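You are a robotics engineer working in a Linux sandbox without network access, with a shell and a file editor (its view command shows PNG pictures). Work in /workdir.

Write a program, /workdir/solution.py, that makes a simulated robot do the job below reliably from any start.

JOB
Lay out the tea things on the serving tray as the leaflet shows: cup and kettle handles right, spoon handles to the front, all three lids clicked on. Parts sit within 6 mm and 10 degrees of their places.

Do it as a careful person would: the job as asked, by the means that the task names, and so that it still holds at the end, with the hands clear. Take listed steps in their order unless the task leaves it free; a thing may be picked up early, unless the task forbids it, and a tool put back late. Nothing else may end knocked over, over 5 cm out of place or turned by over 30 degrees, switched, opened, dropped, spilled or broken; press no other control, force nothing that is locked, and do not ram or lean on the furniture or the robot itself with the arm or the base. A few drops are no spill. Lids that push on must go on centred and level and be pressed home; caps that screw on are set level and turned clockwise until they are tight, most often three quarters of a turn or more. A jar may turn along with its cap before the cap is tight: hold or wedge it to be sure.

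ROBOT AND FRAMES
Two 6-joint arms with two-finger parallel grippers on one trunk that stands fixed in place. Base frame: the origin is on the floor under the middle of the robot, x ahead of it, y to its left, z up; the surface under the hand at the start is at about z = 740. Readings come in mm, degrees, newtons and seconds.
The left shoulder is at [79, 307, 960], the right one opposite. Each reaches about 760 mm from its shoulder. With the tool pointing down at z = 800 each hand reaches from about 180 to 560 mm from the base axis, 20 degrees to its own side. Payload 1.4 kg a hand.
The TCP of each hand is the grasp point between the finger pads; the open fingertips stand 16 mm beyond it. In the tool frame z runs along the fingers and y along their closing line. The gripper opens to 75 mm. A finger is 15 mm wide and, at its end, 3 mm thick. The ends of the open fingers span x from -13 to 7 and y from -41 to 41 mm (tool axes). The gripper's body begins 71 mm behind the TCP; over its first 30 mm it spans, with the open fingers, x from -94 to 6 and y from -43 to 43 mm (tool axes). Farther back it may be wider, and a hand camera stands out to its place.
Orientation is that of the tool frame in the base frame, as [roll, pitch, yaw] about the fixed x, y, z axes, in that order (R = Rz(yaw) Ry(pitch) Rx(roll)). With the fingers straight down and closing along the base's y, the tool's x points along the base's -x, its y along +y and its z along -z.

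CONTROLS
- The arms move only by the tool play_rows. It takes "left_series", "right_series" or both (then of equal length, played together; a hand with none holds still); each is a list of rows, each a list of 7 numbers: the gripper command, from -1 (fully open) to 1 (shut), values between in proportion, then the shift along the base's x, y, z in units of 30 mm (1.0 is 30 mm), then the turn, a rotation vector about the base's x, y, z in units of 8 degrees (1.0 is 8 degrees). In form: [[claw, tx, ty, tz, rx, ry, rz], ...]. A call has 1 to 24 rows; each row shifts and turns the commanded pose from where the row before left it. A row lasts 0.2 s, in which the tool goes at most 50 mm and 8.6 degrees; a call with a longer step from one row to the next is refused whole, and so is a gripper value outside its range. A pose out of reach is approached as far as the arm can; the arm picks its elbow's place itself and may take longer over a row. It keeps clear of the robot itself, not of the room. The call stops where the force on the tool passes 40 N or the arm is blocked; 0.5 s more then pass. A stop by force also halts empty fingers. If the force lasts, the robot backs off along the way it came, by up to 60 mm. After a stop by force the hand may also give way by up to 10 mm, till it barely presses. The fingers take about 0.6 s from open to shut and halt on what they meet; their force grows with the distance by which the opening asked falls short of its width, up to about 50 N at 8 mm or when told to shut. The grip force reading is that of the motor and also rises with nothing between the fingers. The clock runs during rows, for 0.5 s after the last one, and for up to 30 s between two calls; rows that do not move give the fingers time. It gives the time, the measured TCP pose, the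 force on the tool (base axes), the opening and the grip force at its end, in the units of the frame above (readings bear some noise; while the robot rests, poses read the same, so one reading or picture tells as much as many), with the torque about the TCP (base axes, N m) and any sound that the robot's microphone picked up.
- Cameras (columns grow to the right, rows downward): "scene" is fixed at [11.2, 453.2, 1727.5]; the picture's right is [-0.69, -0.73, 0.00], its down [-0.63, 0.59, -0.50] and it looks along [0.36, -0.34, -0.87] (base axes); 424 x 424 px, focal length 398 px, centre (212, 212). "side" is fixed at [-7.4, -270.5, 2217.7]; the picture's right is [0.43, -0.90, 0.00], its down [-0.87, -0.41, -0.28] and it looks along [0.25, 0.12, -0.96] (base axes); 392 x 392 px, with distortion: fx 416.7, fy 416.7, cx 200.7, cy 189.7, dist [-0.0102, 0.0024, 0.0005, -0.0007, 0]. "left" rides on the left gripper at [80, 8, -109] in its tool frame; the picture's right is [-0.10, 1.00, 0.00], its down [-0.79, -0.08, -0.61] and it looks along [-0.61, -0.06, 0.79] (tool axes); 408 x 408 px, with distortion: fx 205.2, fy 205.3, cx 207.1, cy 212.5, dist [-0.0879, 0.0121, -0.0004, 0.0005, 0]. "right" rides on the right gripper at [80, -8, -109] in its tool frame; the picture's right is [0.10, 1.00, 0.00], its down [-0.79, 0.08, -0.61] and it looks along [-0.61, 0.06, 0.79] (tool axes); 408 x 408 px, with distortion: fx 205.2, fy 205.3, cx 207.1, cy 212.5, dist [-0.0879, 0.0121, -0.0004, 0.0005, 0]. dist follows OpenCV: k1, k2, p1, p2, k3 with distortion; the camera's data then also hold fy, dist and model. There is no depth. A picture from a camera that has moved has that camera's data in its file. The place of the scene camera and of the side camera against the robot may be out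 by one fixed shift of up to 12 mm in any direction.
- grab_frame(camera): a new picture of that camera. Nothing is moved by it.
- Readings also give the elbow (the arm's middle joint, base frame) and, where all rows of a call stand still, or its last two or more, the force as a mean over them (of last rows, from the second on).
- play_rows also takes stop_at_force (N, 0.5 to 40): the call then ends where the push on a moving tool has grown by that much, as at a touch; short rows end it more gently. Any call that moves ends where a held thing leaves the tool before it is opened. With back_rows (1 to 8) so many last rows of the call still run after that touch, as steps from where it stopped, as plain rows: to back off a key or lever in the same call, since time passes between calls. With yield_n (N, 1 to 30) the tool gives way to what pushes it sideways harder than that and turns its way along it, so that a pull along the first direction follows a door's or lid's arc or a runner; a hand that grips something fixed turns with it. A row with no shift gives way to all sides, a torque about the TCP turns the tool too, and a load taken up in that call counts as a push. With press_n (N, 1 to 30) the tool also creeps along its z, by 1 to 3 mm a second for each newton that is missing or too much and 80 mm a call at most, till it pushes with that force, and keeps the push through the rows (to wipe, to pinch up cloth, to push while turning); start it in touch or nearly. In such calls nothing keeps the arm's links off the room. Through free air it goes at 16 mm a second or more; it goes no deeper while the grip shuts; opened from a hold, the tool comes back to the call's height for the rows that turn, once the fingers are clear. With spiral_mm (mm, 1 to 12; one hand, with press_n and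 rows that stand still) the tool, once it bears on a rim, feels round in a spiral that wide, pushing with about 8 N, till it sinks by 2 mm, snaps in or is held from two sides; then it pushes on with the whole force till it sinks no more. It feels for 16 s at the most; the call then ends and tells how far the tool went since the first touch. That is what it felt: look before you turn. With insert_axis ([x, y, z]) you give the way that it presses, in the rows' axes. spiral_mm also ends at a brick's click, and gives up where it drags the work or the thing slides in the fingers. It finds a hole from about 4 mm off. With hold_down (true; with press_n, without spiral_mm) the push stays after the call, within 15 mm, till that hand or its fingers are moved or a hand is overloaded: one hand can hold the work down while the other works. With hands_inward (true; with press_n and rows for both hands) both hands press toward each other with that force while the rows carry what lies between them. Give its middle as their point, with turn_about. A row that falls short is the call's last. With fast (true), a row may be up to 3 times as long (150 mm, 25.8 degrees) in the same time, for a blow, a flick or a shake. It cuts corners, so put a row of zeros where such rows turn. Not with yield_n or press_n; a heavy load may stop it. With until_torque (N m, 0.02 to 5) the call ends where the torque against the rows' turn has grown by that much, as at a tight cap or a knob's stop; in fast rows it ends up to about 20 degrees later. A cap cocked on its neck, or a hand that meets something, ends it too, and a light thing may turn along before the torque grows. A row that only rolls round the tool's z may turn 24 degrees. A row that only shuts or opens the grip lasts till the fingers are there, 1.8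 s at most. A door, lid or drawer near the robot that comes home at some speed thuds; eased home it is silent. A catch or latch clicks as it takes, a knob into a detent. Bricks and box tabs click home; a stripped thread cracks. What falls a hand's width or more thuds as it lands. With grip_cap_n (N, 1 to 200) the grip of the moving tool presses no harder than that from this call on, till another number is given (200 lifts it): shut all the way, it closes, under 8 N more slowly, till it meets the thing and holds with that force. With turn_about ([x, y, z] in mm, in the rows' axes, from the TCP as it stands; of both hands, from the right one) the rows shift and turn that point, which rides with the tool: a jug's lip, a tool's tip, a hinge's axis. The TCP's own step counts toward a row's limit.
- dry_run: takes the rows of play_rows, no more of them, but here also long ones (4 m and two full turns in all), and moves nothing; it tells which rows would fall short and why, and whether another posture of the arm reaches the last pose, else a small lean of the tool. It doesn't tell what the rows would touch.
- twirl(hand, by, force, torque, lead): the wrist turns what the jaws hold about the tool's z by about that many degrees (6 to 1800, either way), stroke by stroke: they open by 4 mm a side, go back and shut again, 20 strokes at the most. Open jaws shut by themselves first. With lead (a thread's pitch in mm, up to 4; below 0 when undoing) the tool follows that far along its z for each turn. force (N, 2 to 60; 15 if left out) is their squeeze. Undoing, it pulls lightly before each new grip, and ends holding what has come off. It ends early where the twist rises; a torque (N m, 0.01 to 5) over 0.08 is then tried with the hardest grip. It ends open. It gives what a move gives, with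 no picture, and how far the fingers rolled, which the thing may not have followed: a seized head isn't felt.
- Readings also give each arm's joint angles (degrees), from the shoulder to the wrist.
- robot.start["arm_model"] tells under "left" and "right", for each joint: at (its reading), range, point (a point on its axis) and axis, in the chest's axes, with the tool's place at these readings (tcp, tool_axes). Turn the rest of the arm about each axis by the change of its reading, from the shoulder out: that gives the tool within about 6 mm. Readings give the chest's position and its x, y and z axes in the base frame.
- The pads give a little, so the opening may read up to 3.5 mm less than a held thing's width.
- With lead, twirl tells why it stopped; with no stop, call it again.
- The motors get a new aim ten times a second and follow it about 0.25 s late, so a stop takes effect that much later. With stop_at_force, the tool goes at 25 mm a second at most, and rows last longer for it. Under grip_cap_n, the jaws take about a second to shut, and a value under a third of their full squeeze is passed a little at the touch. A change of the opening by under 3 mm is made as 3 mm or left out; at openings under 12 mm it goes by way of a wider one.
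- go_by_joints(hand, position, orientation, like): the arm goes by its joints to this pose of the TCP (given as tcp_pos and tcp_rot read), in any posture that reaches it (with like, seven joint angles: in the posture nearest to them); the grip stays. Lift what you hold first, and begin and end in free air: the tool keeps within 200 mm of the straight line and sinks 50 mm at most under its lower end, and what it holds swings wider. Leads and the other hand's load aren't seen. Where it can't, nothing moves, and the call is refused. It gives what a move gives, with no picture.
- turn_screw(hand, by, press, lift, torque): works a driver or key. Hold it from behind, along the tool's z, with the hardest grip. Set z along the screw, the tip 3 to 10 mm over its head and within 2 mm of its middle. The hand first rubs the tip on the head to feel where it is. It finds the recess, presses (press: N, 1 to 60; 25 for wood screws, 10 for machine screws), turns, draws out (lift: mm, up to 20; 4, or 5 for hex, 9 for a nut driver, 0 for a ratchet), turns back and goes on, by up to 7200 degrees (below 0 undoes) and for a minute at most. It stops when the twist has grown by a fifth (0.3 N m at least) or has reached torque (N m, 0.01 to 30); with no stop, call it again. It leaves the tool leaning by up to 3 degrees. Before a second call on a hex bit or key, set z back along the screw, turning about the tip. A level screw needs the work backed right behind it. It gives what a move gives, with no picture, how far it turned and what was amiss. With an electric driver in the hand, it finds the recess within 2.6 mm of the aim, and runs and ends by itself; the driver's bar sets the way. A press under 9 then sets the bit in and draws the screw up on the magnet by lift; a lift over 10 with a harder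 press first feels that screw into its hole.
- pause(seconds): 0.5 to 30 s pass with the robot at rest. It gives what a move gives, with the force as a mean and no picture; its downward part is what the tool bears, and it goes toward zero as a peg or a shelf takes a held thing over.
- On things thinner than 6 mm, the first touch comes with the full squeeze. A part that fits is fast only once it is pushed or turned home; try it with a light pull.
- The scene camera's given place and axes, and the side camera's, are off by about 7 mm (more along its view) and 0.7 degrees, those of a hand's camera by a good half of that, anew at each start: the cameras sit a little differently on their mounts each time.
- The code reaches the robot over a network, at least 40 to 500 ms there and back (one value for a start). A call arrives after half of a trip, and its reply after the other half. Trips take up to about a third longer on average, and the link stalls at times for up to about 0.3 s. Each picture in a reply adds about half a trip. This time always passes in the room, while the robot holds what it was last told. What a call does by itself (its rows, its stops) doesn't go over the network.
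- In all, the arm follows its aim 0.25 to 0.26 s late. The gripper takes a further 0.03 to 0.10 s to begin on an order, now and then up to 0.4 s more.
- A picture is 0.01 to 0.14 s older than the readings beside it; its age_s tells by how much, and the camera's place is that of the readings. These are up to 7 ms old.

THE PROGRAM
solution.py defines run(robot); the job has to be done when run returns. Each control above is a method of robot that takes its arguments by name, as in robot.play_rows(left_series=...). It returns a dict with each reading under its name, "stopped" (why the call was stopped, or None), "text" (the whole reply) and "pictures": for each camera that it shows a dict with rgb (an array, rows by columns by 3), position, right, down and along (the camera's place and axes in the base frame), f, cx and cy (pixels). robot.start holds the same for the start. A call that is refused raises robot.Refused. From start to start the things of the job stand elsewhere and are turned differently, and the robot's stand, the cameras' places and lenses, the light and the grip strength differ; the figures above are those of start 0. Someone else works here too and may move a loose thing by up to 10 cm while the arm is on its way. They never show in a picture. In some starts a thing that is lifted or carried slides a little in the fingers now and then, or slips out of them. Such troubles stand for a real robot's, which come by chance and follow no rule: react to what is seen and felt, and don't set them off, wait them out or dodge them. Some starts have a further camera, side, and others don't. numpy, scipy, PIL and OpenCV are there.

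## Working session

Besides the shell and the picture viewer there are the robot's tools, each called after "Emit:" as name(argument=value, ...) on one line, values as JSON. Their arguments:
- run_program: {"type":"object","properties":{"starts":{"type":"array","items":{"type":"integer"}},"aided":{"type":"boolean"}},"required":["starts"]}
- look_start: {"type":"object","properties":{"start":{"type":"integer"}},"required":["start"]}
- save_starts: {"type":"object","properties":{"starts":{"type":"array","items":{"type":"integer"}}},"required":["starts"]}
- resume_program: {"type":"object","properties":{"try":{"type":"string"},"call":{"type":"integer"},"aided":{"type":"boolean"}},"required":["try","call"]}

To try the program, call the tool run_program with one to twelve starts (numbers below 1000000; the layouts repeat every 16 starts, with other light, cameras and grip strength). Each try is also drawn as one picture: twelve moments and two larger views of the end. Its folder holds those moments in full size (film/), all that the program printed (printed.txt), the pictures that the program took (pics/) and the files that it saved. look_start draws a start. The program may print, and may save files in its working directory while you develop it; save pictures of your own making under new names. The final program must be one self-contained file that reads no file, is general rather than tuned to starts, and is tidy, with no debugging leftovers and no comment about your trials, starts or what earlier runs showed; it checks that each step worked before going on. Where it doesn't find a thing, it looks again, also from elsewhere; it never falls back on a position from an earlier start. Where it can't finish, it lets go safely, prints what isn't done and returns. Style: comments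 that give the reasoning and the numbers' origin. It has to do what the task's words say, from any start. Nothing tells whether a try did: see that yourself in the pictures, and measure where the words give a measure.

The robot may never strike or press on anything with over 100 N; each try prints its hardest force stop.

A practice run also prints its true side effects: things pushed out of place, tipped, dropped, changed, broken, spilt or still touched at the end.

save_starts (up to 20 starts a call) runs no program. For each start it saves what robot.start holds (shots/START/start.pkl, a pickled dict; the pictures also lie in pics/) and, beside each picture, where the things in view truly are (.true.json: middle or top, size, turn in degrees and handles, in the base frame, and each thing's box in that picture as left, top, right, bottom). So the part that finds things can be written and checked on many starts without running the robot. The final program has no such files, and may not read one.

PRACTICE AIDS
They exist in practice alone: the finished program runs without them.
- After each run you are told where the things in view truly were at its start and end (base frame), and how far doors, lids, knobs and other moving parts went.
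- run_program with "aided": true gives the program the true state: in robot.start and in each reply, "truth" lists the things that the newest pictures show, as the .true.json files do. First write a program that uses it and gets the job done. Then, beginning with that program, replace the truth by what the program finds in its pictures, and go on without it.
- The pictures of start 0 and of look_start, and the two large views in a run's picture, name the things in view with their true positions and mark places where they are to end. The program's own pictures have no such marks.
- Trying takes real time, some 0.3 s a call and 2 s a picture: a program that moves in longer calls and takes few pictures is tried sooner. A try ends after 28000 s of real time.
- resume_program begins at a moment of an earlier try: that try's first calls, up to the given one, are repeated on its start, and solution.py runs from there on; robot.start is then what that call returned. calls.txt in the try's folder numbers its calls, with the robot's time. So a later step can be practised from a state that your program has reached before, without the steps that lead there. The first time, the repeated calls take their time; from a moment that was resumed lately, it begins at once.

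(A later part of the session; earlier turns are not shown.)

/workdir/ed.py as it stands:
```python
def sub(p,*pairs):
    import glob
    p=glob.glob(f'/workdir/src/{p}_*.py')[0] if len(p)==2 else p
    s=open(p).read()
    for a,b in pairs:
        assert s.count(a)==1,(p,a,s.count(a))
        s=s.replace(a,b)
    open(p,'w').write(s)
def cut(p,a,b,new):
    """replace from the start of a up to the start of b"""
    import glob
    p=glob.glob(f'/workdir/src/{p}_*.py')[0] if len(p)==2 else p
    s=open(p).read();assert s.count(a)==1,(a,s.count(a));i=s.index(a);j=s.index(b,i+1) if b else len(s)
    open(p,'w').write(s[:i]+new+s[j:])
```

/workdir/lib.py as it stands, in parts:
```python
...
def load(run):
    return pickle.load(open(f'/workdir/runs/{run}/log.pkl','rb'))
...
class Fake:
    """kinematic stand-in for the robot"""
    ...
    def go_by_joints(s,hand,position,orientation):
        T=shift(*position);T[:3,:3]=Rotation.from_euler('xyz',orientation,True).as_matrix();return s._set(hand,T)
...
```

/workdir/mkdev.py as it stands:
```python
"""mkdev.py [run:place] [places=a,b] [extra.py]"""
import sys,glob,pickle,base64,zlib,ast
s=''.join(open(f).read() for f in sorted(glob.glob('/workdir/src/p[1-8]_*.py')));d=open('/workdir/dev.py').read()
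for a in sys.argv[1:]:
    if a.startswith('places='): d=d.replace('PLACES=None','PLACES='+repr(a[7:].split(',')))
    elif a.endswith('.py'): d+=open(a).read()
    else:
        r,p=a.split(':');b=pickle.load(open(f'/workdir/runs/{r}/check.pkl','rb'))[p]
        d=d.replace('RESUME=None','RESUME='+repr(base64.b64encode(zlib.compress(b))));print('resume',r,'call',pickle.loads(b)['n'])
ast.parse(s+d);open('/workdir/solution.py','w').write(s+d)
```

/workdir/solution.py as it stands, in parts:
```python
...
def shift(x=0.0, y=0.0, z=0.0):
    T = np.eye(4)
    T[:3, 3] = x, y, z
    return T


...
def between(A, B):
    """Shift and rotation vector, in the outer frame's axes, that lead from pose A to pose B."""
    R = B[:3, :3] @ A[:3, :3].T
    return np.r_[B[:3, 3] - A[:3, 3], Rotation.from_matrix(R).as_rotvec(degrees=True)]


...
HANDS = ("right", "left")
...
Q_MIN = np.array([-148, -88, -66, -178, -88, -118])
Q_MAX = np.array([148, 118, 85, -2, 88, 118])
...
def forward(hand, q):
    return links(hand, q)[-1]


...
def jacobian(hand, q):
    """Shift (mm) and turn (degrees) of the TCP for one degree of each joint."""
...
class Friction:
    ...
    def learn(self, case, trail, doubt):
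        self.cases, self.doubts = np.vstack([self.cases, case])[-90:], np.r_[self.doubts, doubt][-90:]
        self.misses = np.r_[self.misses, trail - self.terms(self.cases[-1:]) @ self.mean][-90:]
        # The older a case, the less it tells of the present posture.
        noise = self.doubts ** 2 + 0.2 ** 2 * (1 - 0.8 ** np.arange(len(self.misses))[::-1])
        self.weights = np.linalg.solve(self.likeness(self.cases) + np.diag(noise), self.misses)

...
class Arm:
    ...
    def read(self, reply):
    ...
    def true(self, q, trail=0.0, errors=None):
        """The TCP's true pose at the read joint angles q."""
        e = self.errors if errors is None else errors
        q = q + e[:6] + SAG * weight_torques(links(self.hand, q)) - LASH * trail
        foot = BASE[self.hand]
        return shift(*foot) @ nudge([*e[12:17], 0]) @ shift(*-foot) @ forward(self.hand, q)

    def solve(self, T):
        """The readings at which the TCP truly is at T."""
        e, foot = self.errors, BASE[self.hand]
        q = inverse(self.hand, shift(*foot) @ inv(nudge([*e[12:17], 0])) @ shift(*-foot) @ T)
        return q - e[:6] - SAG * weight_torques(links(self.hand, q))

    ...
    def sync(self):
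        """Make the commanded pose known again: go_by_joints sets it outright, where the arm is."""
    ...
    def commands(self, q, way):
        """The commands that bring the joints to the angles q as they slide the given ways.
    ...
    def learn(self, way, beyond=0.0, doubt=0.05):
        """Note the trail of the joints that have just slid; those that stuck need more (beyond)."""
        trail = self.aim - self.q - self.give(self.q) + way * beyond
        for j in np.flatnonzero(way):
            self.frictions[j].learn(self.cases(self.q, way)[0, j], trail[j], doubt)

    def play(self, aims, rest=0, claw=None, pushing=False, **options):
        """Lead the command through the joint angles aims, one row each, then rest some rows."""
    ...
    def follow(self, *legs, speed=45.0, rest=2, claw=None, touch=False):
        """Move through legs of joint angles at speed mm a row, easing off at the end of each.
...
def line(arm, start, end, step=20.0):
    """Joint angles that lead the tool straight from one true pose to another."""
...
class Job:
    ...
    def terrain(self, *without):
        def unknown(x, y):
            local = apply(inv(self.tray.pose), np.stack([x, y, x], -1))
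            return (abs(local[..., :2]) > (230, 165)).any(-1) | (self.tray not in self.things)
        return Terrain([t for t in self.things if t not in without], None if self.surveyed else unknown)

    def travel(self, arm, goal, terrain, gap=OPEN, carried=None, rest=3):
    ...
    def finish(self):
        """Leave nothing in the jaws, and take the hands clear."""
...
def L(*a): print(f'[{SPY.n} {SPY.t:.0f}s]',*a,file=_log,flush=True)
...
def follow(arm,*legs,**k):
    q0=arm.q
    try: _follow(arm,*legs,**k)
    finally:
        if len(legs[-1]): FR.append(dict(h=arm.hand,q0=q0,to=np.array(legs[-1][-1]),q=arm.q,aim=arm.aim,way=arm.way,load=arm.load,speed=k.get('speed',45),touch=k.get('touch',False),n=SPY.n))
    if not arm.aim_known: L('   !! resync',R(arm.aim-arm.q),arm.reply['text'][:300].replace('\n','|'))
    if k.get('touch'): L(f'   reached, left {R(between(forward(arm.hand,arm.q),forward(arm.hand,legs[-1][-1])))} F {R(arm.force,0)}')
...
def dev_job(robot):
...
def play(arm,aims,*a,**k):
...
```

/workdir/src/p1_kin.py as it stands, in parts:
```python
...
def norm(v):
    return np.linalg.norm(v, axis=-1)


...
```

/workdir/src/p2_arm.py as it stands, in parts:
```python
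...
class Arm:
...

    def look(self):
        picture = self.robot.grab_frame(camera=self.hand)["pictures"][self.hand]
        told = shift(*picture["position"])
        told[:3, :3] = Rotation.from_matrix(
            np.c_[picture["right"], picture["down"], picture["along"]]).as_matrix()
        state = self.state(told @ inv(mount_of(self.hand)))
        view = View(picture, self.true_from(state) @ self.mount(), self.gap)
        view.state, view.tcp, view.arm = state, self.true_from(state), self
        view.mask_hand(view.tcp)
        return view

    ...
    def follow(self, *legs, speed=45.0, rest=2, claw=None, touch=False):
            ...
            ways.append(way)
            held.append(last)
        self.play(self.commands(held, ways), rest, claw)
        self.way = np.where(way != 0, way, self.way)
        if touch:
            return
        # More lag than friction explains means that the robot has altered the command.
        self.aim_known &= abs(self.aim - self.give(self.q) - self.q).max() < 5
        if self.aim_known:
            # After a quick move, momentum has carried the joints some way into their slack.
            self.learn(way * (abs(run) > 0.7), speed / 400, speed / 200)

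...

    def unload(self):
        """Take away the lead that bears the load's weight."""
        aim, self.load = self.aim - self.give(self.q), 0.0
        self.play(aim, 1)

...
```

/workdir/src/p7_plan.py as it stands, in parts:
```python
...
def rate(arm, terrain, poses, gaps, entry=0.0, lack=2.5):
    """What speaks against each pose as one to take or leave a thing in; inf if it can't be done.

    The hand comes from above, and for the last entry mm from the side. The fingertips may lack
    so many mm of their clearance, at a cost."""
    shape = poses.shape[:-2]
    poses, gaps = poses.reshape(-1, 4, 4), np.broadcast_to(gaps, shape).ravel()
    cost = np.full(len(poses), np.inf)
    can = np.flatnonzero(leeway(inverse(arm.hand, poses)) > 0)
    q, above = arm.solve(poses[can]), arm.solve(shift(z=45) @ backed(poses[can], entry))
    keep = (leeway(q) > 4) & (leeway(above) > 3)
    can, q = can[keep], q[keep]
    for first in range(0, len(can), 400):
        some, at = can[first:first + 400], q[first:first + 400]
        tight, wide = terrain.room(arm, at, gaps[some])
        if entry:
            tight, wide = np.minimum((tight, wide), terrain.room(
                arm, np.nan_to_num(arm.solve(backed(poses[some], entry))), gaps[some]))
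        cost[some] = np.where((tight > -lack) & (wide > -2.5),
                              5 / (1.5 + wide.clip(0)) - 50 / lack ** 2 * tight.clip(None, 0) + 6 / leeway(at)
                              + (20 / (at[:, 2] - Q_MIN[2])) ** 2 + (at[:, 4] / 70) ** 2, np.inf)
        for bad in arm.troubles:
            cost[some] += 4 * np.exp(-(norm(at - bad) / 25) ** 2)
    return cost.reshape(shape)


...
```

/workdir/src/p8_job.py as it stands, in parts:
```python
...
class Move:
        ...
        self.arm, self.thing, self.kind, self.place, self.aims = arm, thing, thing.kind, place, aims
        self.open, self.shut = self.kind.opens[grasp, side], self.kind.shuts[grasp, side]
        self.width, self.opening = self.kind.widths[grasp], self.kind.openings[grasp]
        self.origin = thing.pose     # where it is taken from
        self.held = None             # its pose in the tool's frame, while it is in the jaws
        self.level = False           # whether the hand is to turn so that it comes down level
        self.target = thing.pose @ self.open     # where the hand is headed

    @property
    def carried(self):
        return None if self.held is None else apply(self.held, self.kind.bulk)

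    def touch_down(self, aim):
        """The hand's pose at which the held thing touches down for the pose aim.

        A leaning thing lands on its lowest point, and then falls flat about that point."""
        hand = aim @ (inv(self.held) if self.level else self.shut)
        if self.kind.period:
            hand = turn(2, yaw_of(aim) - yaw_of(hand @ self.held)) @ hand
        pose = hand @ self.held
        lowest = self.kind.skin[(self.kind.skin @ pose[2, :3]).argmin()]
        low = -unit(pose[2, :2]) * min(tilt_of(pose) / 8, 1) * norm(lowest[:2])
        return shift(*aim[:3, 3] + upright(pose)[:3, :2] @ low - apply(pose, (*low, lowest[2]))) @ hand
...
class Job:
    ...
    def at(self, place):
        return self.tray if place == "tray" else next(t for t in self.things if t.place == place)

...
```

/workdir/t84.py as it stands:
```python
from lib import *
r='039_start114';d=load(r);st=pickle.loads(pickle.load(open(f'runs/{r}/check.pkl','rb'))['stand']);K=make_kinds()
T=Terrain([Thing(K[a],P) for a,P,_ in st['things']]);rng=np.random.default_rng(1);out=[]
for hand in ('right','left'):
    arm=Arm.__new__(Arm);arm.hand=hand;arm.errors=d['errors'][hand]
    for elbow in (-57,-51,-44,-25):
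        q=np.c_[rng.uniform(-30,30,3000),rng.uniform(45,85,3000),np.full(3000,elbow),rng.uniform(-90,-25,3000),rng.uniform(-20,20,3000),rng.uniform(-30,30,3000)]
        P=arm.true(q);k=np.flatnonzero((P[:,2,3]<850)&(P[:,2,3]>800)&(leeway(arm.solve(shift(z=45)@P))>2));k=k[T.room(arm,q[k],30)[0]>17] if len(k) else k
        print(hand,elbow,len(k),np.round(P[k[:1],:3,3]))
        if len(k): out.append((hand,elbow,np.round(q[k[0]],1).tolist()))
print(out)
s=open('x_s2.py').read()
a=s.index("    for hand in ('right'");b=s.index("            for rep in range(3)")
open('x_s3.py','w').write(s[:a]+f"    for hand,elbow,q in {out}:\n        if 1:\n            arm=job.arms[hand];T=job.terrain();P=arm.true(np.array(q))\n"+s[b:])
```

```bash
cd /workdir && export OMP_NUM_THREADS=1 && sed -i 's/\[0\]>17\]/[0]>16]/' t84.py && timeout 100 python3 t84.py && python3 mkdev.py "039_start114:stand" x_s3.py && grep -c "while" x_s3.py
```

```text
right -57 10 [[ 777. -433.  827.]]
right -51 115 [[ 683. -370.  808.]]
right -44 285 [[597. -21. 805.]]
right -25 376 [[ 516. -410.  846.]]
left -57 11 [[773. 349. 806.]]
left -51 32 [[711. 448. 838.]]
left -44 196 [[651. 350. 842.]]
left -25 251 [[486. 274. 836.]]
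[('right', -57, [-10.2, 78.0, -57.0, -86.7, 0.4, -2.4]), ('right', -51, [-4.7, 69.2, -51.0, -55.2, -0.4, -24.8]), ('right', -44, [28.3, 65.2, -44.0, -56.4, -1.2, -6.7]), ('right', -25, [-13.7, 48.5, -25.0, -35.4, -2.6, -10.5]), ('left', -57, [4.4, 79.0, -57.0, -82.4, -0.4, -7.4]), ('left', -51, [15.6, 69.1, -51.0, -67.4, 8.9, -6.5]), ('left', -44, [2.5, 61.2, -44.0, -49.8, -12.8, -15.9]), ('left', -25, [-2.1, 50.6, -25.0, -26.3, 5.3, 5.6])]
resume 039_start114 call 83
0
```

Emit:
resume_program(try="039_start114", call=83)

```text
start 114: the program ran to its end; ended at 1120 s after 476 calls; force stops 0; side effects: none; picture: runs/042_start114/film.png
truly, at the start (base frame, mm): serving tray middle [375.0, 58.0, 749.0], turned -93.0 degrees; small guest kettle middle [474.0, 465.0, 810.0], turned -95.0 degrees; small fluted glass middle [310.0, 538.0, 790.0], turned -95.0 degrees; banded napkin pack middle [315.0, 427.0, 777.0], turned -5.0 degrees; rimmed cork coaster middle [398.0, -533.0, 746.0], turned -71.0 degrees; round napkin stand middle [731.0, -436.0, 768.0], turned -34.0 degrees; blue-rimmed saucer middle [276.0, -279.0, 748.0], turned -86.0 degrees; blue-banded cup middle [411.0, -236.0, 771.0], turned -179.0 degrees; black-handled spoon middle [582.0, -46.0, 745.0], turned -10.0 degrees; blue-rimmed saucer middle [264.0, -461.0, 748.0], turned 87.0 degrees; blue-banded cup middle [427.0, -394.0, 771.0], turned 63.0 degrees; black-handled spoon middle [644.0, 2.0, 745.0], turned -5.0 degrees; pink tea tub middle [581.0, -260.0, 760.0], turned -88.0 degrees; tea bag pack middle [605.0, -163.0, 757.0], turned -34.0 degrees; pink sugar tub middle [535.0, -342.0, 760.0], turned -83.0 degrees; sugar sachet pack middle [758.0, -295.0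, 757.0], turned -71.0 degrees
truly, at the end (base frame, mm): serving tray middle [375.0, 58.0, 749.0], turned -93.0 degrees; small guest kettle middle [474.0, 465.0, 810.0], turned -95.0 degrees; small fluted glass middle [310.0, 538.0, 790.0], turned -95.0 degrees; banded napkin pack middle [315.0, 427.0, 777.0], turned -5.0 degrees; rimmed cork coaster middle [398.0, -533.0, 746.0], turned -71.0 degrees; round napkin stand middle [731.0, -434.0, 768.0], turned -33.0 degrees; blue-rimmed saucer middle [276.0, -279.0, 748.0], turned -86.0 degrees; blue-banded cup middle [411.0, -236.0, 771.0], turned -179.0 degrees; black-handled spoon middle [582.0, -46.0, 745.0], turned -10.0 degrees; blue-rimmed saucer middle [264.0, -461.0, 748.0], turned 87.0 degrees; blue-banded cup middle [427.0, -394.0, 771.0], turned 63.0 degrees; black-handled spoon middle [644.0, 2.0, 745.0], turned -5.0 degrees; pink tea tub middle [581.0, -260.0, 760.0], turned -88.0 degrees; tea bag pack middle [605.0, -163.0, 757.0], turned -34.0 degrees; pink sugar tub middle [535.0, -342.0, 760.0], turned -83.0 degrees; sugar sachet pack middle [758.0, -295.0, 757.0], turned -71.0 degrees
```

```bash
cd /workdir && python3 - <<'E'
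import pickle,numpy as np
np.set_printoptions(suppress=True,linewidth=200)
out,REC=pickle.load(open('runs/042_start114/exp.pkl','rb'))
for e in (-57,-51,-44,-25):
    for m in range(3):
        o=[x for x in out if x[1]==e and x[2]==m]
        print(e,m,'before',np.round([np.linalg.norm(x[3][:3]) for x in o],1),'after',np.round([np.linalg.norm(x[4][:3]) for x in o],1),[x[5] for x in o])
for m in range(3):
    r=[x for x in REC if x['mode']==m and x['q'][2]<-40];S=np.array([x['step'] for x in r]);G=np.array([x['got'] for x in r])
    print(m,len(r),'err sd',(G-S).std(0).round(2),'step sd',S.std(0).round(2))
    k=S[:,2]!=0;print('  elbow gain',np.linalg.lstsq(S[k][:,1:4],G[k][:,1:4],rcond=None)[0].round(2).tolist())
E
```

```text
-57 0 before [5.1 2.  4.2 3.8 5.1] after [63.6  2.8  1.2  2.   4.4] [6, 6, 3, 6, 6]
-57 1 before [8.9 3.4 0.4 2.7 6.7] after [ 2.  20.9  0.4  0.9  3. ] [6, 6, 0, 3, 6]
-57 2 before [2.3 8.4 2.2 2.8 3.8 9.6] after [ 2.5  0.4  0.7 22.5  1.   6.6] [6, 1, 3, 6, 3, 6]
-51 0 before [ 5.3  0.9  0.5 10.2  3.3  4.9] after [1.  0.9 0.5 1.2 1.8 1.1] [6, 0, 0, 6, 6, 6]
-51 1 before [6.9 2.4 7.8 2.1 2.9] after [ 0.9  1.1  0.6 24.6  0.6] [5, 6, 2, 6, 2]
-51 2 before [8.  5.5 1.2 6.1] after [3.7 1.2 1.2 1.4] [6, 6, 0, 5]
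-44 0 before [ 2.5  3.  10.2  3.6  1.6  4.5] after [3.3 1.2 2.2 0.9 2.  0.8] [6, 2, 6, 4, 3, 5]
-44 1 before [2.2 5.3 4.1 2.4 3.9 4. ] after [3.5 5.4 1.7 4.  1.  3.4] [6, 6, 1, 6, 1, 6]
-44 2 before [2.3 2.8 3.7 6.8 1.6 3.1] after [0.2 0.3 1.  5.7 1.7 6.5] [1, 1, 2, 6, 5, 6]
-25 0 before [2.4 1.6 2.  1.7 2.5 2.8] after [2.9 1.6 1.4 0.9 0.7 1.2] [6, 1, 1, 2, 1, 6]
-25 1 before [2.2 1.3 3.2 3.1 1.7 3.9] after [0.8 0.6 1.6 1.5 1.4 1.2] [4, 1, 1, 2, 2, 6]
-25 2 before [1.3 1.5 4.  3.4 2.3 3.2] after [0.8 0.3 0.6 2.2 1.9 1.3] [2, 6, 3, 6, 6, 6]
0 77 err sd [0.06 0.63 0.9  0.48 0.12 0.12] step sd [0.   0.32 1.12 0.86 0.27 0.46]
  elbow gain [[1.02, -0.14, 0.19], [0.29, 0.81, 0.16], [-0.23, -0.12, 0.89]]
1 68 err sd [0.07 0.45 0.89 0.42 0.12 0.11] step sd [0.   0.31 1.12 0.76 0.31 0.44]
  elbow gain [[1.16, -0.02, -0.4], [0.24, 0.9, 0.09], [-0.16, -0.3, 1.1]]
2 63 err sd [0.04 0.36 0.88 0.45 0.12 0.11] step sd [0.   0.27 0.52 0.82 0.24 0.51]
  elbow gain [[1.86, -2.59, 0.19], [-0.07, 1.85, -0.33], [-0.27, 0.7, 0.68]]
```

```bash
cd /workdir && python3 - <<'E'
import pickle,numpy as np
np.set_printoptions(suppress=True,linewidth=200,precision=1,sign=' ')
out,REC=pickle.load(open('runs/042_start114/exp.pkl','rb'));i=0
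for x in out:
    r=REC[i:i+x[5]];i+=x[5]
    if np.linalg.norm(x[4][:3])>15:
        print(x[0],x[1],x[2],x[3][:3],x[4][:3])
        for s in r: print('  q',s['q'][1:4],'want',s['step'][1:4],'cmd',s['cmd'][1:4],'got',s['got'][1:4],'trail',s['t1'][1:4])
E
grep -c "" runs/042_start114/log.txt; grep -v "settle\|TEXT" runs/042_start114/log.txt | cut -c1-150 | head; sed -n 95,165p src/p1_kin.py
```

```text
right -57 0 [-2.   0.9 -4.6] [-16.6   3.1 -61.3]
  q [ 78.1 -57.7 -86.9] want [ 0.  0.  1.] cmd [-1.8  1.1  1.8] got [ 0.3 -0.4  1. ] trail [ 0.1 -0.5  0.5]
  q [ 78.4 -58.1 -85.9] want [ 0.  0.  0.] cmd [-0.1  0.  -0.3] got [-0.6  1.  -0.2] trail [ 0.6 -1.5  0.4]
  q [ 77.8 -57.1 -86.1] want [ 0.   0.6 -1.1] cmd [-0.2  2.4 -2. ] got [ 1.3  1.1 -0.7] trail [-1.  -0.1 -0.9]
  q [ 79.1 -56.  -86.8] want [ 0.  -3.8  2.4] cmd [ 0.2 -5.9  3.8] got [-1.9 -3.8  2.3] trail [ 1.1 -2.3  0.6]
  q [ 77.2 -59.8 -84.5] want [ 0.   4.3 -3.1] cmd [-0.8  6.7 -4.5] got [ 1.7  3.3 -2.1] trail [-1.3  1.2 -1.8]
  q [ 78.9 -56.5 -86.6] want [ 0.  -2.8  1.6] cmd [ 0.5 -6.1  3.9] got [-2.2 -6.8  1. ] trail [ 1.4  1.9  1.1]
right -57 1 [-1.2 -2.2 -2.3] [ -3.9   0.9 -20.5]
  q [ 76.7 -53.9 -89. ] want [ 0.   0.   0.4] cmd [-1.7  1.9  0.6] got [ 0.4  0.6  0.6] trail [-0.3 -0.8  0.3]
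  q [ 77.1 -53.3 -88.4] want [ 0.  -1.3  0. ] cmd [-0.1 -1.6 -0.3] got [-0.7 -1.  -0.4] trail [ 0.4 -1.4  0.4]
  q [ 76.4 -54.3 -88.8] want [ 0.   1.1 -0.6] cmd [-0.3  3.4 -1.7] got [ 1.2  2.4 -1.3] trail [-1.1 -0.4 -0. ]
  q [ 77.6 -51.9 -90.1] want [ 0.  -4.3  3.2] cmd [ 0.2 -4.9  3.8] got [-1.4 -3.6  2.5] trail [ 0.5 -1.8  1.3]
  q [ 76.2 -55.5 -87.6] want [ 0.   2.8 -2. ] cmd [-0.4  5.1 -4.1] got [ 1.3  3.5 -2.3] trail [-1.2 -0.2 -0.5]
  q [ 77.5 -52.  -89.9] want [ 0.  -4.   2.8] cmd [ 0.2 -5.2  4.2] got [-1.7 -3.8  2.5] trail [ 0.7 -1.5  1.2]
left -57 2 [ 2.3  1.5  0.7] [ -6.8  -0.3 -21.5]
  q [ 78.1 -54.7 -83.6] want [ 0.6 -1.1  0. ] cmd [-0.  -0.5 -1.5] got [ 1.4 -3.6  0.2] trail [ 1.2 -0.3  0. ]
  q [ 79.5 -58.3 -83.4] want [ 0.   0.   2.3] cmd [-0.6 -0.1  3. ] got [ 0.2 -0.4  2.5] trail [ 0.4 -0.   0.5]
  q [ 79.7 -58.7 -80.9] want [ 0.  0.  0.] cmd [-0.1 -0.2 -0.4] got [-0.3  0.6 -0.3] trail [ 0.6 -0.8  0.5]
  q [ 79.4 -58.1 -81.2] want [ 0.   0.5 -0.9] cmd [-0.2  1.  -2.1] got [ 0.2  0.5 -1.1] trail [ 0.2 -0.3 -0.5]
  q [ 79.6 -57.6 -82.3] want [ 0.   0.  -0.2] cmd [-0.1 -0.1 -0.1] got [ 0.3  0.  -0.5] trail [-0.2 -0.4 -0.2]
  q [ 79.9 -57.6 -82.8] want [ 0.  -1.2  1.9] cmd [ 0.  -2.1  2.6] got [-0.5 -3.6  2.6] trail [ 0.4  1.1 -0.1]
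left -51 1 [-1.1  0.9 -1.5] [ -9.4  -1.8 -22.6]
  q [ 69.6 -51.6 -67.6] want [ 0.   0.2  0. ] cmd [-0.9  0.3 -0.1] got [ 0.   0.   0.1] trail [ 0.2  1.  -0.3]
  q [ 69.6 -51.6 -67.5] want [ 0.   0.2  0. ] cmd [-0.2  0.2 -0. ] got [ 0.1 -0.2  0.1] trail [-0.1  1.4 -0.5]
  q [ 69.7 -51.8 -67.4] want [ 0.   0.   0.3] cmd [-0.1 -0.8  1. ] got [-0.1  0.2  0.9] trail [-0.   0.4 -0.4]
  q [ 69.6 -51.6 -66.5] want [ 0.   0.  -0.8] cmd [-0.1 -0.1 -1.4] got [ 0.  -0.9  0.1] trail [-0.1  1.2 -1.8]
  q [ 69.6 -52.5 -66.4] want [ 0.3  0.   0. ] cmd [ 1.5 -0.6  1. ] got [ 0.8 -0.4 -0.4] trail [ 0.6  1.  -0.4]
  q [ 70.4 -52.9 -66.8] want [ 0.  -0.6  0.9] cmd [-0.4 -3.   1.2] got [ 0.1 -4.4  2. ] trail [ 0.1  2.4 -1.2]
84
[129 275s]    !! resync [-0.3, 4.4, -7.2, 3.8, -0.7, -0.8] t: 274.8|left_tcp_pos: [302.8, 443.8, 1010.6]|left_tcp_rot: [-179.9, 20.4, -151.7]|left_con
[157 327s]    blocked: out of reach
[157 327s] blocked out of reach
[157 327s]    blocked: out of reach
[157 327s] blocked out of reach
[309 627s]    blocked: out of reach
[309 627s] blocked out of reach
[326 665s]    !! resync [-0.3, -2.9, 5.9, -3.7, -0.8, 0.4] t: 664.7|left_tcp_pos: [775.7, 349.0, 808.6]|left_tcp_rot: [-168.2, 58.4, -161.5]|left_cont
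[334 676s]    blocked: out of reach
[334 676s] blocked out of reach
# Kinematics. Lengths and ranges are those of robot.start["arm_model"], less its idle third joint.
# Angles are kept in the right arm's sense; the left arm counts three of its joints the other way.
# ----------------------------------------------------------------------------------------------

HANDS = ("right", "left")
BASE = {"left": np.array([60.0, 300.0, 960.0]), "right": np.array([60.0, -300.0, 960.0])}
SENSE = {"left": np.array([-1, 1, 1, 1, -1, -1]), "right": np.ones(6)}
STRAIGHT = np.array([0, 0, 90, 90, 90, 0])   # readings with the upper arm upright, the tool down
# The elbow is straight at -76 degrees. Within 10 of that, friction alone reads as a 40 N blow.
Q_MIN = np.array([-148, -88, -66, -178, -88, -118])
Q_MAX = np.array([148, 118, 85, -2, 88, 118])
SHOULDER, UPPER_ARM, FOREARM, WRIST = 20.0, 264.0, (245.0, 60.0), 74.0
DOWN = np.diag([-1.0, 1.0, -1.0, 1.0])       # the tool with its fingers straight down
FLANGE = shift(-44.0, 0, -166.3) @ DOWN      # the TCP, from where the last two axes cross


def links(hand, q):
    """Frames of the six joints and of the TCP."""
    q = np.asarray(q, float)
    steps = ((shift(*BASE[hand]), 2, 1), (shift(SHOULDER), 1, 1), (shift(z=UPPER_ARM), 1, 1),
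             (shift(FOREARM[0], 0, FOREARM[1]), 1, 1), (shift(z=-WRIST), 0, -1), (np.eye(4), 2, -1))
    frames, T = [], np.eye(4)
    for j, (offset, axis, sign) in enumerate(steps):
        T = T @ offset @ turn(axis, sign * q[..., j])
        frames.append(T)
    return frames + [T @ FLANGE]


def forward(hand, q):
    return links(hand, q)[-1]


def inverse(hand, T):
    """Joint angles, elbow up, for TCP poses; NaN where the arm is too short."""
    W = T @ inv(FLANGE)
    w = W[..., :3, 3] - BASE[hand]
    swing = np.degrees(np.arctan2(w[..., 1], w[..., 0]))
    L = turn(2, -swing) @ W
    pitch = np.degrees(np.arctan2(L[..., 0, 2], L[..., 2, 2]))
    side = np.degrees(np.arcsin(np.clip(L[..., 1, 2], -1, 1)))
    roll = -yaw_of(turn(0, side) @ turn(1, -pitch) @ L)
    out = np.hypot(w[..., 0], w[..., 1]) - SHOULDER + WRIST * np.sin(np.radians(pitch))
    up = w[..., 2] + WRIST * np.cos(np.radians(pitch))
    fore = np.hypot(*FOREARM)
    c = (out ** 2 + up ** 2 - UPPER_ARM ** 2 - fore ** 2) / (2 * UPPER_ARM * fore)
    bend = np.arccos(np.where(abs(c) < 1, c, np.nan))
    lean = np.degrees(np.arctan2(out, up)
                      - np.arctan2(fore * np.sin(bend), UPPER_ARM + fore * np.cos(bend)))
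    elbow = np.degrees(bend - np.arctan2(FOREARM[0], FOREARM[1]))
    return np.stack([swing, lean, elbow, pitch - lean - elbow, side, roll], -1)


def leeway(q):
    """Degrees left to the nearest joint limit (negative where there is no solution).

    Those of a stretching elbow count less, as they give hardly any more reach."""
    return np.nan_to_num(np.minimum((q - Q_MIN) / (1, 1, 1.5, 1, 1, 1), Q_MAX - q).min(-1), nan=-99.0)


def jacobian(hand, q):
    """Shift (mm) and turn (degrees) of the TCP for one degree of each joint."""
    F = links(hand, q)
    axes = np.array([F[0][:3, 2], F[1][:3, 1], F[2][:3, 1], F[3][:3, 1], -F[4][:3, 0],
                     -F[5][:3, 2]])
    arms = F[6][:3, 3] - np.array([f[:3, 3] for f in F[:6]])
    return np.c_[np.radians(np.cross(axes, arms)), axes].T


def tool(heading=0.0, tilt=0.0, roll=0.0):
    """The tool leaning by tilt so that its fingers point toward heading."""
    return turn(2, heading) @ turn(1, -np.asarray(tilt)) @ turn(2, roll) @ DOWN
```

```bash
cd /workdir && export OMP_NUM_THREADS=1 && cat > x_s4.py <<'E'

MODE=[0];REC=[]
def settle(self, T, within=0.8, point=(0, 0, 12), height=0.4, tries=6, touch=False):
        self.sync()
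        weights, extra = np.array([1, 1, height, 0.5, 0.5, 0.5]), np.zeros(6)
        for attempt in range(tries + 1):
            off = weights * between(self.pose @ shift(*point), T @ shift(*point))
            if norm(off) < within or attempt == tries:
                return norm(off)
            J = jacobian(self.hand, self.q)
            J[:3] += np.radians(np.cross(J[3:].T, T[:3, :3] @ point)).T
            J, options = weights[:, None] * J, []
            stretch=np.clip((-self.q[2]-30)/25,0,1)*(MODE[0]&1)
            damp=0.02+np.square(np.array([0,0.15,0.7,0.15,0,0])*stretch*norm(J.T))
            for chosen in np.array(list(itertools.product((0, 1), repeat=6)))[1:]:
                A = J * chosen
                step = np.linalg.solve(A.T @ A + np.diag(damp), A.T @ off)
                scatter = np.where(step * self.way > 0, 0.13, 0.2)
                options.append((np.square(off - J @ step).sum() + np.square(scatter * A).sum()+(damp-.02)@step**2, step))
            step, before,a0 = min(options, key=lambda option: option[0])[1], self.q,self.aim
            aim=(self.commands(self.q + step, np.sign(step)) + extra * np.sign(step))[0]
            if MODE[0]&2:
                aim=np.clip(aim,Q_MIN+1,Q_MAX-1);P=forward(self.hand,aim)
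                try: self.read(self.robot.go_by_joints(hand=self.hand, position=P[:3, 3].tolist(),orientation=Rotation.from_matrix(P[:3, :3]).as_euler("xyz", True).tolist()));self.aim=aim
                except self.robot.Refused as e: L('refused',e);return 9
            else: self.play(aim, rest=1)
            REC.append(dict(mode=MODE[0],q=before,step=step,got=self.q-before,cmd=self.aim-a0,t0=a0-before,t1=self.aim-self.q,h=self.hand))
            stuck = ((self.q - before) * np.sign(step) < 0.05) & (step != 0)
            if touch:
                extra += 0.3 * stuck
            else:
                self.learn(np.sign(step), 0.12 * stuck)
def run(robot):
    import copy
    job=dev_job(robot);rng=np.random.default_rng(1);out=[]
    FRS={(h,m):copy.deepcopy(job.arms[h].frictions) for h in HANDS for m in range(4)}
    for hand,elbow,q in [('right', -55, [-20.2, 72.0, -55.0, -80.7, 0.4, -2.4]), ('right', -50, [-4.7, 67.2, -50.0, -55.2, -0.4, -24.8]), ('right', -44, [28.3, 63.2, -44.0, -56.4, -1.2, -6.7]), ('left', -55, [8.4, 72.0, -55.0, -76.4, -0.4, -7.4]), ('left', -50, [15.6, 68.1, -50.0, -67.4, 8.9, -6.5]), ('left', -44, [2.5, 61.2, -44.0, -49.8, -12.8, -15.9])]:
            arm=job.arms[hand];T=job.terrain();P=arm.true(np.array(q))
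            for rep in range(3):
                G=shift(*rng.normal(0,1,3))@P
                for mode in range(4):
                    MODE[0]=mode;arm.frictions=FRS[hand,mode]
                    try:
                        job.travel(arm,shift(-10,0,45)@G,T,30)
                        arm.follow(line(arm,arm.pose,shift(z=7)@G),speed=20,rest=1);arm.follow(line(arm,shift(z=7)@G,G),speed=7,rest=1)
                        b=between(arm.pose,G);n=len(REC);settle(arm,G,.9);out.append((hand,elbow,mode,b,between(arm.pose,G),len(REC)-n))
                    except Blocked as e: L('blocked',e)
    pickle.dump((out,REC),open('exp.pkl','wb'));job.finish()
E
python3 mkdev.py "039_start114:stand" x_s4.py && mkdir -p /tmp/off && cd /tmp/off && timeout 200 python3 - <<'E'
import sys;sys.path.insert(0,'/workdir')
import lib,time
f=lib.Fake(2);f.dry_run=lambda **k:dict(text='ok')
g={};exec(open('/workdir/solution.py').read(),g)
class W:
    start=f.start;Refused=f.Refused
    def __getattr__(s,n): return lambda **k:dict(getattr(f,n)(**k),text='')
t=time.time();g['run'](W());print('ok',time.time()-t,len(g['REC']))
E
```

```text
resume 039_start114 call 83
numpy/linalg/_linalg.py:2431: RuntimeWarning: invalid value encountered in det
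  r = _umath_linalg.det(a, signature=signature)
Traceback (most recent call last):
  File "<stdin>", line 8, in <module>
  File "<string>", line 2648, in run
  File "<string>", line 1549, in line
  File "<string>", line 71, in between
  File "scipy/spatial/transform/_rotation.pyx", line 1159, in scipy.spatial.transform._rotation.Rotation.from_matrix
numpy.linalg.LinAlgError: SVD did not converge
```

Emit:
resume_program(try="039_start114", call=83)

```text
start 114: the program ran to its end; ended at 980 s after 536 calls; force stops 0; side effects: none; picture: runs/043_start114/film.png
truly, at the start (base frame, mm): serving tray middle [375.0, 58.0, 749.0], turned -93.0 degrees; small guest kettle middle [474.0, 465.0, 810.0], turned -95.0 degrees; small fluted glass middle [310.0, 538.0, 790.0], turned -95.0 degrees; banded napkin pack middle [315.0, 427.0, 777.0], turned -5.0 degrees; rimmed cork coaster middle [398.0, -533.0, 746.0], turned -71.0 degrees; round napkin stand middle [731.0, -436.0, 768.0], turned -34.0 degrees; blue-rimmed saucer middle [276.0, -279.0, 748.0], turned -86.0 degrees; blue-banded cup middle [411.0, -236.0, 771.0], turned -179.0 degrees; black-handled spoon middle [582.0, -46.0, 745.0], turned -10.0 degrees; blue-rimmed saucer middle [264.0, -461.0, 748.0], turned 87.0 degrees; blue-banded cup middle [427.0, -394.0, 771.0], turned 63.0 degrees; black-handled spoon middle [644.0, 2.0, 745.0], turned -5.0 degrees; pink tea tub middle [581.0, -260.0, 760.0], turned -88.0 degrees; tea bag pack middle [605.0, -163.0, 757.0], turned -34.0 degrees; pink sugar tub middle [535.0, -342.0, 760.0], turned -83.0 degrees; sugar sachet pack middle [758.0, -295.0, 757.0], turned -71.0 degrees
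truly, at the end (base frame, mm): serving tray middle [375.0, 58.0, 749.0], turned -93.0 degrees; small guest kettle middle [474.0, 465.0, 810.0], turned -95.0 degrees; small fluted glass middle [310.0, 538.0, 790.0], turned -95.0 degrees; banded napkin pack middle [315.0, 427.0, 777.0], turned -5.0 degrees; rimmed cork coaster middle [398.0, -533.0, 746.0], turned -71.0 degrees; round napkin stand middle [731.0, -436.0, 768.0], turned -34.0 degrees; blue-rimmed saucer middle [276.0, -279.0, 748.0], turned -86.0 degrees; blue-banded cup middle [411.0, -236.0, 771.0], turned -179.0 degrees; black-handled spoon middle [582.0, -46.0, 745.0], turned -10.0 degrees; blue-rimmed saucer middle [264.0, -461.0, 748.0], turned 87.0 degrees; blue-banded cup middle [427.0, -394.0, 771.0], turned 63.0 degrees; black-handled spoon middle [644.0, 2.0, 745.0], turned -5.0 degrees; pink tea tub middle [581.0, -260.0, 760.0], turned -88.0 degrees; tea bag pack middle [605.0, -163.0, 757.0], turned -34.0 degrees; pink sugar tub middle [535.0, -342.0, 760.0], turned -83.0 degrees; sugar sachet pack middle [758.0, -295.0, 757.0], turned -71.0 degrees
```

```bash
cd /workdir && python3 - <<'E'
import pickle,numpy as np,glob
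np.set_printoptions(suppress=True,linewidth=200)
r=sorted(glob.glob('runs/04*'))[-1];print(r)
out,REC=pickle.load(open(r+'/exp.pkl','rb'))
for e in (-55,-50,-44):
    for m in range(4):
        o=[x for x in out if x[1]==e and x[2]==m]
        print(e,m,'before',np.round([np.linalg.norm(x[3][:3]) for x in o],1),'after',np.round([np.linalg.norm(x[4][:3]) for x in o],1),[x[5] for x in o])
for m in range(4):
    r=[x for x in REC if x['mode']==m and x['q'][2]<-40];S=np.array([x['step'] for x in r]);G=np.array([x['got'] for x in r])
    print(m,len(r),'err sd',(G-S).std(0).round(2),'step sd',S.std(0).round(2))
E
grep -v "settle\|TEXT" $(ls -d runs/04* | tail -1)/log.txt | cut -c1-150 | head
```

```text
runs/043_start114
-55 0 before [29.8  3.  11.3  2.5  8.5 11.3] after [16.6  1.4 22.5  1.9 11.6  0.7] [6, 6, 6, 1, 6, 3]
-55 1 before [37.   8.   7.   1.2 11.1 15.9] after [11.   7.3 12.9  0.9  1.6  0.8] [6, 6, 6, 4, 6, 2]
-55 2 before [14.3  4.3  4.6  8.3 27.2 13.1] after [ 5.5 18.2 13.2 24.4  2.9 19.8] [6, 6, 6, 6, 6, 6]
-55 3 before [2.  7.2 1.7 7.1 1.5 7.3] after [2.5 0.9 0.5 3.3 4.3 4.6] [6, 4, 4, 6, 6, 6]
-50 0 before [6.3 8.3 6.3 2.3 3.8 8.3] after [1.  3.1 3.5 0.7 0.9 2.7] [6, 6, 6, 3, 2, 6]
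-50 1 before [13.8  8.7  5.2  3.8  3.   1.3] after [5.5 7.3 1.6 1.6 0.7 1.3] [6, 6, 4, 6, 1, 0]
-50 2 before [14.6  3.4  6.8  9.6  4.8  6.1] after [6.9 5.6 0.4 0.8 1.3 2.3] [6, 6, 4, 3, 1, 6]
-50 3 before [2.  8.3 2.9 6.8 2.1 2.1] after [2.4 1.5 1.7 0.2 1.7 6.3] [6, 6, 5, 3, 6, 6]
-44 0 before [4.1 6.1 8.  1.8 1.7 1.7] after [4.4 0.6 0.9 1.1 1.2 3.2] [6, 4, 5, 3, 1, 6]
-44 1 before [3.7 4.4 7.5 1.6 3.7 5.9] after [1.1 4.  1.2 1.4 4.4 1.5] [6, 6, 3, 1, 6, 2]
-44 2 before [1.5 1.7 1.7 2.7 1.3 1.8] after [1.9 1.3 0.8 1.2 0.6 1.2] [6, 1, 2, 6, 1, 1]
-44 3 before [7.5 1.5 4.5 0.8 3.3 1.4] after [1.4 0.8 2.9 0.8 0.5 1.6] [3, 1, 6, 0, 1, 4]
0 82 err sd [0.05 0.7  0.95 0.48 0.1  0.14] step sd [0.   0.31 1.54 0.92 0.25 0.38]
1 77 err sd [0.07 0.4  0.68 0.45 0.11 0.14] step sd [0.   0.49 0.   0.55 0.31 0.42]
2 79 err sd [0.05 0.66 0.54 0.51 0.09 0.12] step sd [0.   0.44 1.23 0.82 0.21 0.4 ]
3 79 err sd [0.04 0.25 0.45 0.37 0.1  0.17] step sd [0.   0.27 0.   0.46 0.19 0.48]
```

```bash
cd /workdir && export OMP_NUM_THREADS=1 && python3 - <<'E'
s=open('x_s4.py').read()
s=s.replace("stretch=np.clip((-self.q[2]-30)/25,0,1)*(MODE[0]&1)","stretch=(self.q[2]<-42)*(MODE[0]>0)")
s=s.replace("np.array([0,0.15,0.7,0.15,0,0])","np.array([0,0.15,(0.7,0.7,0.7,0.3)[MODE[0]],0.15,0,0])")
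s=s.replace("if MODE[0]&2:","if 0:")
s=s.replace("            if touch:\n","            if touch or MODE[0]>=2:\n")
s=s.replace("def run(robot):","_learn=Arm.learn\nArm.learn=lambda arm,*a:None if MODE[0]>=2 and arm.q[2]<-42 else _learn(arm,*a)\ndef run(robot):")
s=s.replace("for rep in range(3)","for rep in range(4)")
open('x_s5.py','w').write(s)
E
python3 mkdev.py "039_start114:stand" x_s5.py; grep -c while x_s5.py; diff x_s4.py x_s5.py | cut -c1-170
```

```text
resume 039_start114 call 83
0
13,14c13,14
<             stretch=np.clip((-self.q[2]-30)/25,0,1)*(MODE[0]&1)
<             damp=0.02+np.square(np.array([0,0.15,0.7,0.15,0,0])*stretch*norm(J.T))
---
>             stretch=(self.q[2]<-42)*(MODE[0]>0)
>             damp=0.02+np.square(np.array([0,0.15,(0.7,0.7,0.7,0.3)[MODE[0]],0.15,0,0])*stretch*norm(J.T))
22c22
<             if MODE[0]&2:
---
>             if 0:
29c29
<             if touch:
---
>             if touch or MODE[0]>=2:
32a33,34
> _learn=Arm.learn
> Arm.learn=lambda arm,*a:None if MODE[0]>=2 and arm.q[2]<-42 else _learn(arm,*a)
39c41
<             for rep in range(3):
---
>             for rep in range(4):
```

Emit:
resume_program(try="039_start114", call=83)

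```text
start 114: the program ran to its end; ended at 1338 s after 755 calls; force stops 2, the hardest at 40 N; side effects: none; picture: runs/044_start114/film.png
truly, at the start (base frame, mm): serving tray middle [375.0, 58.0, 749.0], turned -93.0 degrees; small guest kettle middle [474.0, 465.0, 810.0], turned -95.0 degrees; small fluted glass middle [310.0, 538.0, 790.0], turned -95.0 degrees; banded napkin pack middle [315.0, 427.0, 777.0], turned -5.0 degrees; rimmed cork coaster middle [398.0, -533.0, 746.0], turned -71.0 degrees; round napkin stand middle [731.0, -436.0, 768.0], turned -34.0 degrees; blue-rimmed saucer middle [276.0, -279.0, 748.0], turned -86.0 degrees; blue-banded cup middle [411.0, -236.0, 771.0], turned -179.0 degrees; black-handled spoon middle [582.0, -46.0, 745.0], turned -10.0 degrees; blue-rimmed saucer middle [264.0, -461.0, 748.0], turned 87.0 degrees; blue-banded cup middle [427.0, -394.0, 771.0], turned 63.0 degrees; black-handled spoon middle [644.0, 2.0, 745.0], turned -5.0 degrees; pink tea tub middle [581.0, -260.0, 760.0], turned -88.0 degrees; tea bag pack middle [605.0, -163.0, 757.0], turned -34.0 degrees; pink sugar tub middle [535.0, -342.0, 760.0], turned -83.0 degrees; sugar sachet pack middle [758.0, -295.0, 757.0], turned -71.0 degrees
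truly, at the end (base frame, mm): serving tray middle [375.0, 58.0, 749.0], turned -93.0 degrees; small guest kettle middle [474.0, 465.0, 810.0], turned -95.0 degrees; small fluted glass middle [310.0, 538.0, 790.0], turned -95.0 degrees; banded napkin pack middle [315.0, 427.0, 777.0], turned -5.0 degrees; rimmed cork coaster middle [398.0, -533.0, 746.0], turned -71.0 degrees; round napkin stand middle [731.0, -436.0, 768.0], turned -34.0 degrees; blue-rimmed saucer middle [276.0, -279.0, 748.0], turned -86.0 degrees; blue-banded cup middle [411.0, -236.0, 771.0], turned -179.0 degrees; black-handled spoon middle [582.0, -46.0, 745.0], turned -10.0 degrees; blue-rimmed saucer middle [264.0, -461.0, 748.0], turned 87.0 degrees; blue-banded cup middle [427.0, -394.0, 771.0], turned 63.0 degrees; black-handled spoon middle [644.0, 2.0, 745.0], turned -5.0 degrees; pink tea tub middle [581.0, -260.0, 760.0], turned -88.0 degrees; tea bag pack middle [605.0, -163.0, 757.0], turned -34.0 degrees; pink sugar tub middle [535.0, -342.0, 760.0], turned -83.0 degrees; sugar sachet pack middle [758.0, -295.0, 757.0], turned -71.0 degrees
```

```bash
cd /workdir && python3 - <<'E'
import pickle,numpy as np,glob
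np.set_printoptions(suppress=True,linewidth=200)
r=sorted(glob.glob('runs/04*'))[-1];print(r)
out,REC=pickle.load(open(r+'/exp.pkl','rb'))
for e in (-55,-50,-44):
    for m in range(4):
        o=[x for x in out if x[1]==e and x[2]==m]
        print(e,m,'before',np.round([np.linalg.norm(x[3][:3]) for x in o]).astype(int),'after',np.round([np.linalg.norm(x[4][:3]) for x in o],1))
E
```

```text
runs/044_start114
-55 0 before [ 3  6  3 21  3  9  7 11] after [ 1.5  0.4 12.  22.9 10.1  2.   1.5 10.1]
-55 1 before [ 3 31 13 22  3 17 19 16] after [17.9  1.1  6.3  2.4 11.2  1.8  1.6  2.3]
-55 2 before [ 5 12 25  3  9  4  3  5] after [14.8  1.5  4.2  1.3  9.9  0.9  1.4  1.3]
-55 3 before [21  9  6  5  2  4] after [3.9 0.6 7.6 0.6 0.9 5.5]
-50 0 before [ 3  3 15 11  6  4  3  1] after [ 1.  10.6  7.1  0.7  0.8  1.3  1.   0.9]
-50 1 before [ 5 15  4  6  6  1  6  2] after [1.4 7.3 2.2 0.8 1.7 4.3 1.7 3. ]
-50 2 before [ 2  1  4 11  9  2  3  2] after [1.2 0.8 0.6 0.6 7.5 0.9 4.2 0.5]
-50 3 before [5 2 9 3 8 7 8 4] after [2.9 1.5 7.4 2.6 8.5 0.3 2.7 0.6]
-44 0 before [5 2 5 3 2 3 1 6] after [0.8 1.  3.7 1.6 2.6 1.3 1.4 0.4]
-44 1 before [3 3 6 4 4 4 4 5] after [1.9 9.  7.2 1.6 0.6 1.2 2.  0.8]
-44 2 before [7 9 6 4 4 2 5 3] after [1.7 0.9 1.7 3.1 1.2 2.4 1.1 0.7]
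-44 3 before [12  4  3  5 10  7  6 11] after [1.5 3.7 2.3 0.9 0.7 1.1 0.  0.6]
```

```bash
cd /workdir && export OMP_NUM_THREADS=1 && python3 - <<'E'
from ed import *
sub('p2',('''    def look(self):
''','''    @property
    def stretched(self):
        """Within 30 degrees of a straight elbow, the joints no longer keep to their own commands."""
        return bool(self.q[2] < -46)

    def look(self):
'''),
('''        if self.aim_known:
            # After a quick''','''        if self.aim_known and not self.stretched:
            # After a quick'''))
cut('p2','    def settle(self','    def unload','''    def settle(self, T, within=0.8, point=(0, 0, 12), height=0.4, tries=6, touch=False):
        """Creep until a point of the tool is within so many mm of where the true pose T has it.

        A joint sticks and then slips by some 0.15 degrees, so only those are moved that gain more
        than they scatter. A millimetre of height counts as height, a degree as 0.5 mm. A stretched
        arm scatters more, by half of each step of its elbow: it gets more tries, and ever more leave."""
        self.sync()
        weights, extra, stretched = np.array([1, 1, height, 0.5, 0.5, 0.5]), np.zeros(6), self.stretched
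        for attempt in range(tries * (1 + stretched)):
            off = weights * between(self.pose @ shift(*point), T @ shift(*point))
            if norm(off) < within + 0.25 * attempt * stretched:
                return
            J = jacobian(self.hand, self.q)
            J[:3] += np.radians(np.cross(J[3:].T, T[:3, :3] @ point)).T
            J, options = weights[:, None] * J, []
            doubt = np.square(norm(J.T) * (0, 0, 0.5 * stretched, 0, 0, 0))
            for chosen in np.array(list(itertools.product((0, 1), repeat=6)))[1:]:
                A = J * chosen
                step = np.linalg.solve(A.T @ A + np.diag(0.02 + doubt), A.T @ off)
                scatter = np.square(np.where(step * self.way > 0, 0.13, 0.2) * A).sum() + doubt @ step ** 2
                options.append((np.square(off - J @ step).sum() + scatter, step))
            step, before = min(options, key=lambda option: option[0])[1], self.q
            self.play(self.commands(self.q + step, np.sign(step)) + extra * np.sign(step), rest=1)
            stuck = ((self.q - before) * np.sign(step) < 0.05) & (step != 0)
            if touch or stretched:
                extra += 0.3 * stuck
            else:
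                self.learn(np.sign(step), 0.12 * stuck)

''')
sub('p7',('(20 / (at[:, 2] - Q_MIN[2])) ** 2','(28 / (at[:, 2] - Q_MIN[2])) ** 2'))
E
grep -n "settle(" src/*.py | cut -c1-140; python3 mkdev.py && (timeout 400 python3 smoke.py 0 1 2 3 4 5 6 7 > s1.txt 2>&1 & NOISE=1 timeout 400 python3 smoke.py 8 10 12 14 15 > s2.txt 2>&1; wait; cat s1.txt s2.txt | cut -c1-250)
```

```text
src/p2_arm.py:403:    def settle(self, T, within=0.8, point=(0, 0, 12), height=0.4, tries=6, touch=False):
src/p8_job.py:492:        arm.settle(before, 0.9, point)
src/p8_job.py:529:        arm.settle(grasp, 1.6, height=0.8, tries=4, touch=True)
src/p8_job.py:577:            arm.settle(again, 1.0, point, tries=3, touch=True)
0 54s 437 tea pack*2, sugar lid*2, right saucer*3, left saucer*3, left spoon*2, right spoon*2, undone []
1 48s 441 sugar lid*2, tea lid*2, right saucer*3, left saucer*3, left spoon*2, right spoon*2, undone []
2 30s 360 right saucer*2, left spoon*2, right spoon*2, undone []
3 52s 440 sugar pack*2, tea pack*2, sugar lid*2, right saucer*3, left saucer*3, right spoon*2, undone []
4 40s 386 tea lid*2, right saucer*2, sweet*2, left spoon*2, right spoon*2, undone []
5 45s 419 kettle*2, sugar pack*2, right saucer*3, left saucer*3, right spoon*2, undone []
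6 23s 359 tea lid*2, left spoon*2, right spoon*2, undone []
7 30s 388 sugar*2, tea lid*2, right saucer*2, left spoon*2, right spoon*2, undone []
8 33s 444 tea*2, tea pack*2, sugar lid*2, right spoon*2, left cup*2, right cup*3, undone []
10 64s 655 tea*2, sugar pack*2, tea*2 [test], tea pack*3 [test], sugar lid*2, tea lid*2, right saucer*2, left saucer*6 [test], left spoon*4 [test], right spoon*3, glass*4, undone []
12 33s 520 stand*3, tea*3 [test], kettle*2, tea pack*3 [out of reach] [test], sugar lid*2, tea lid*2, kettle lid*2, left spoon*2, right spoon*3, undone []
14 54s 574 kettle*2, tea pack*3 [test], napkins*2, sugar lid*2, right saucer*3, left saucer*3, left spoon*2, right spoon*4 [test], right cup*3 [test], undone []
15 60s 639 tea pack*2, tea lid*4, right saucer*3, coaster*4, left spoon*2, right spoon*4 [test], right cup*3 [test], undone ['sweet']
```

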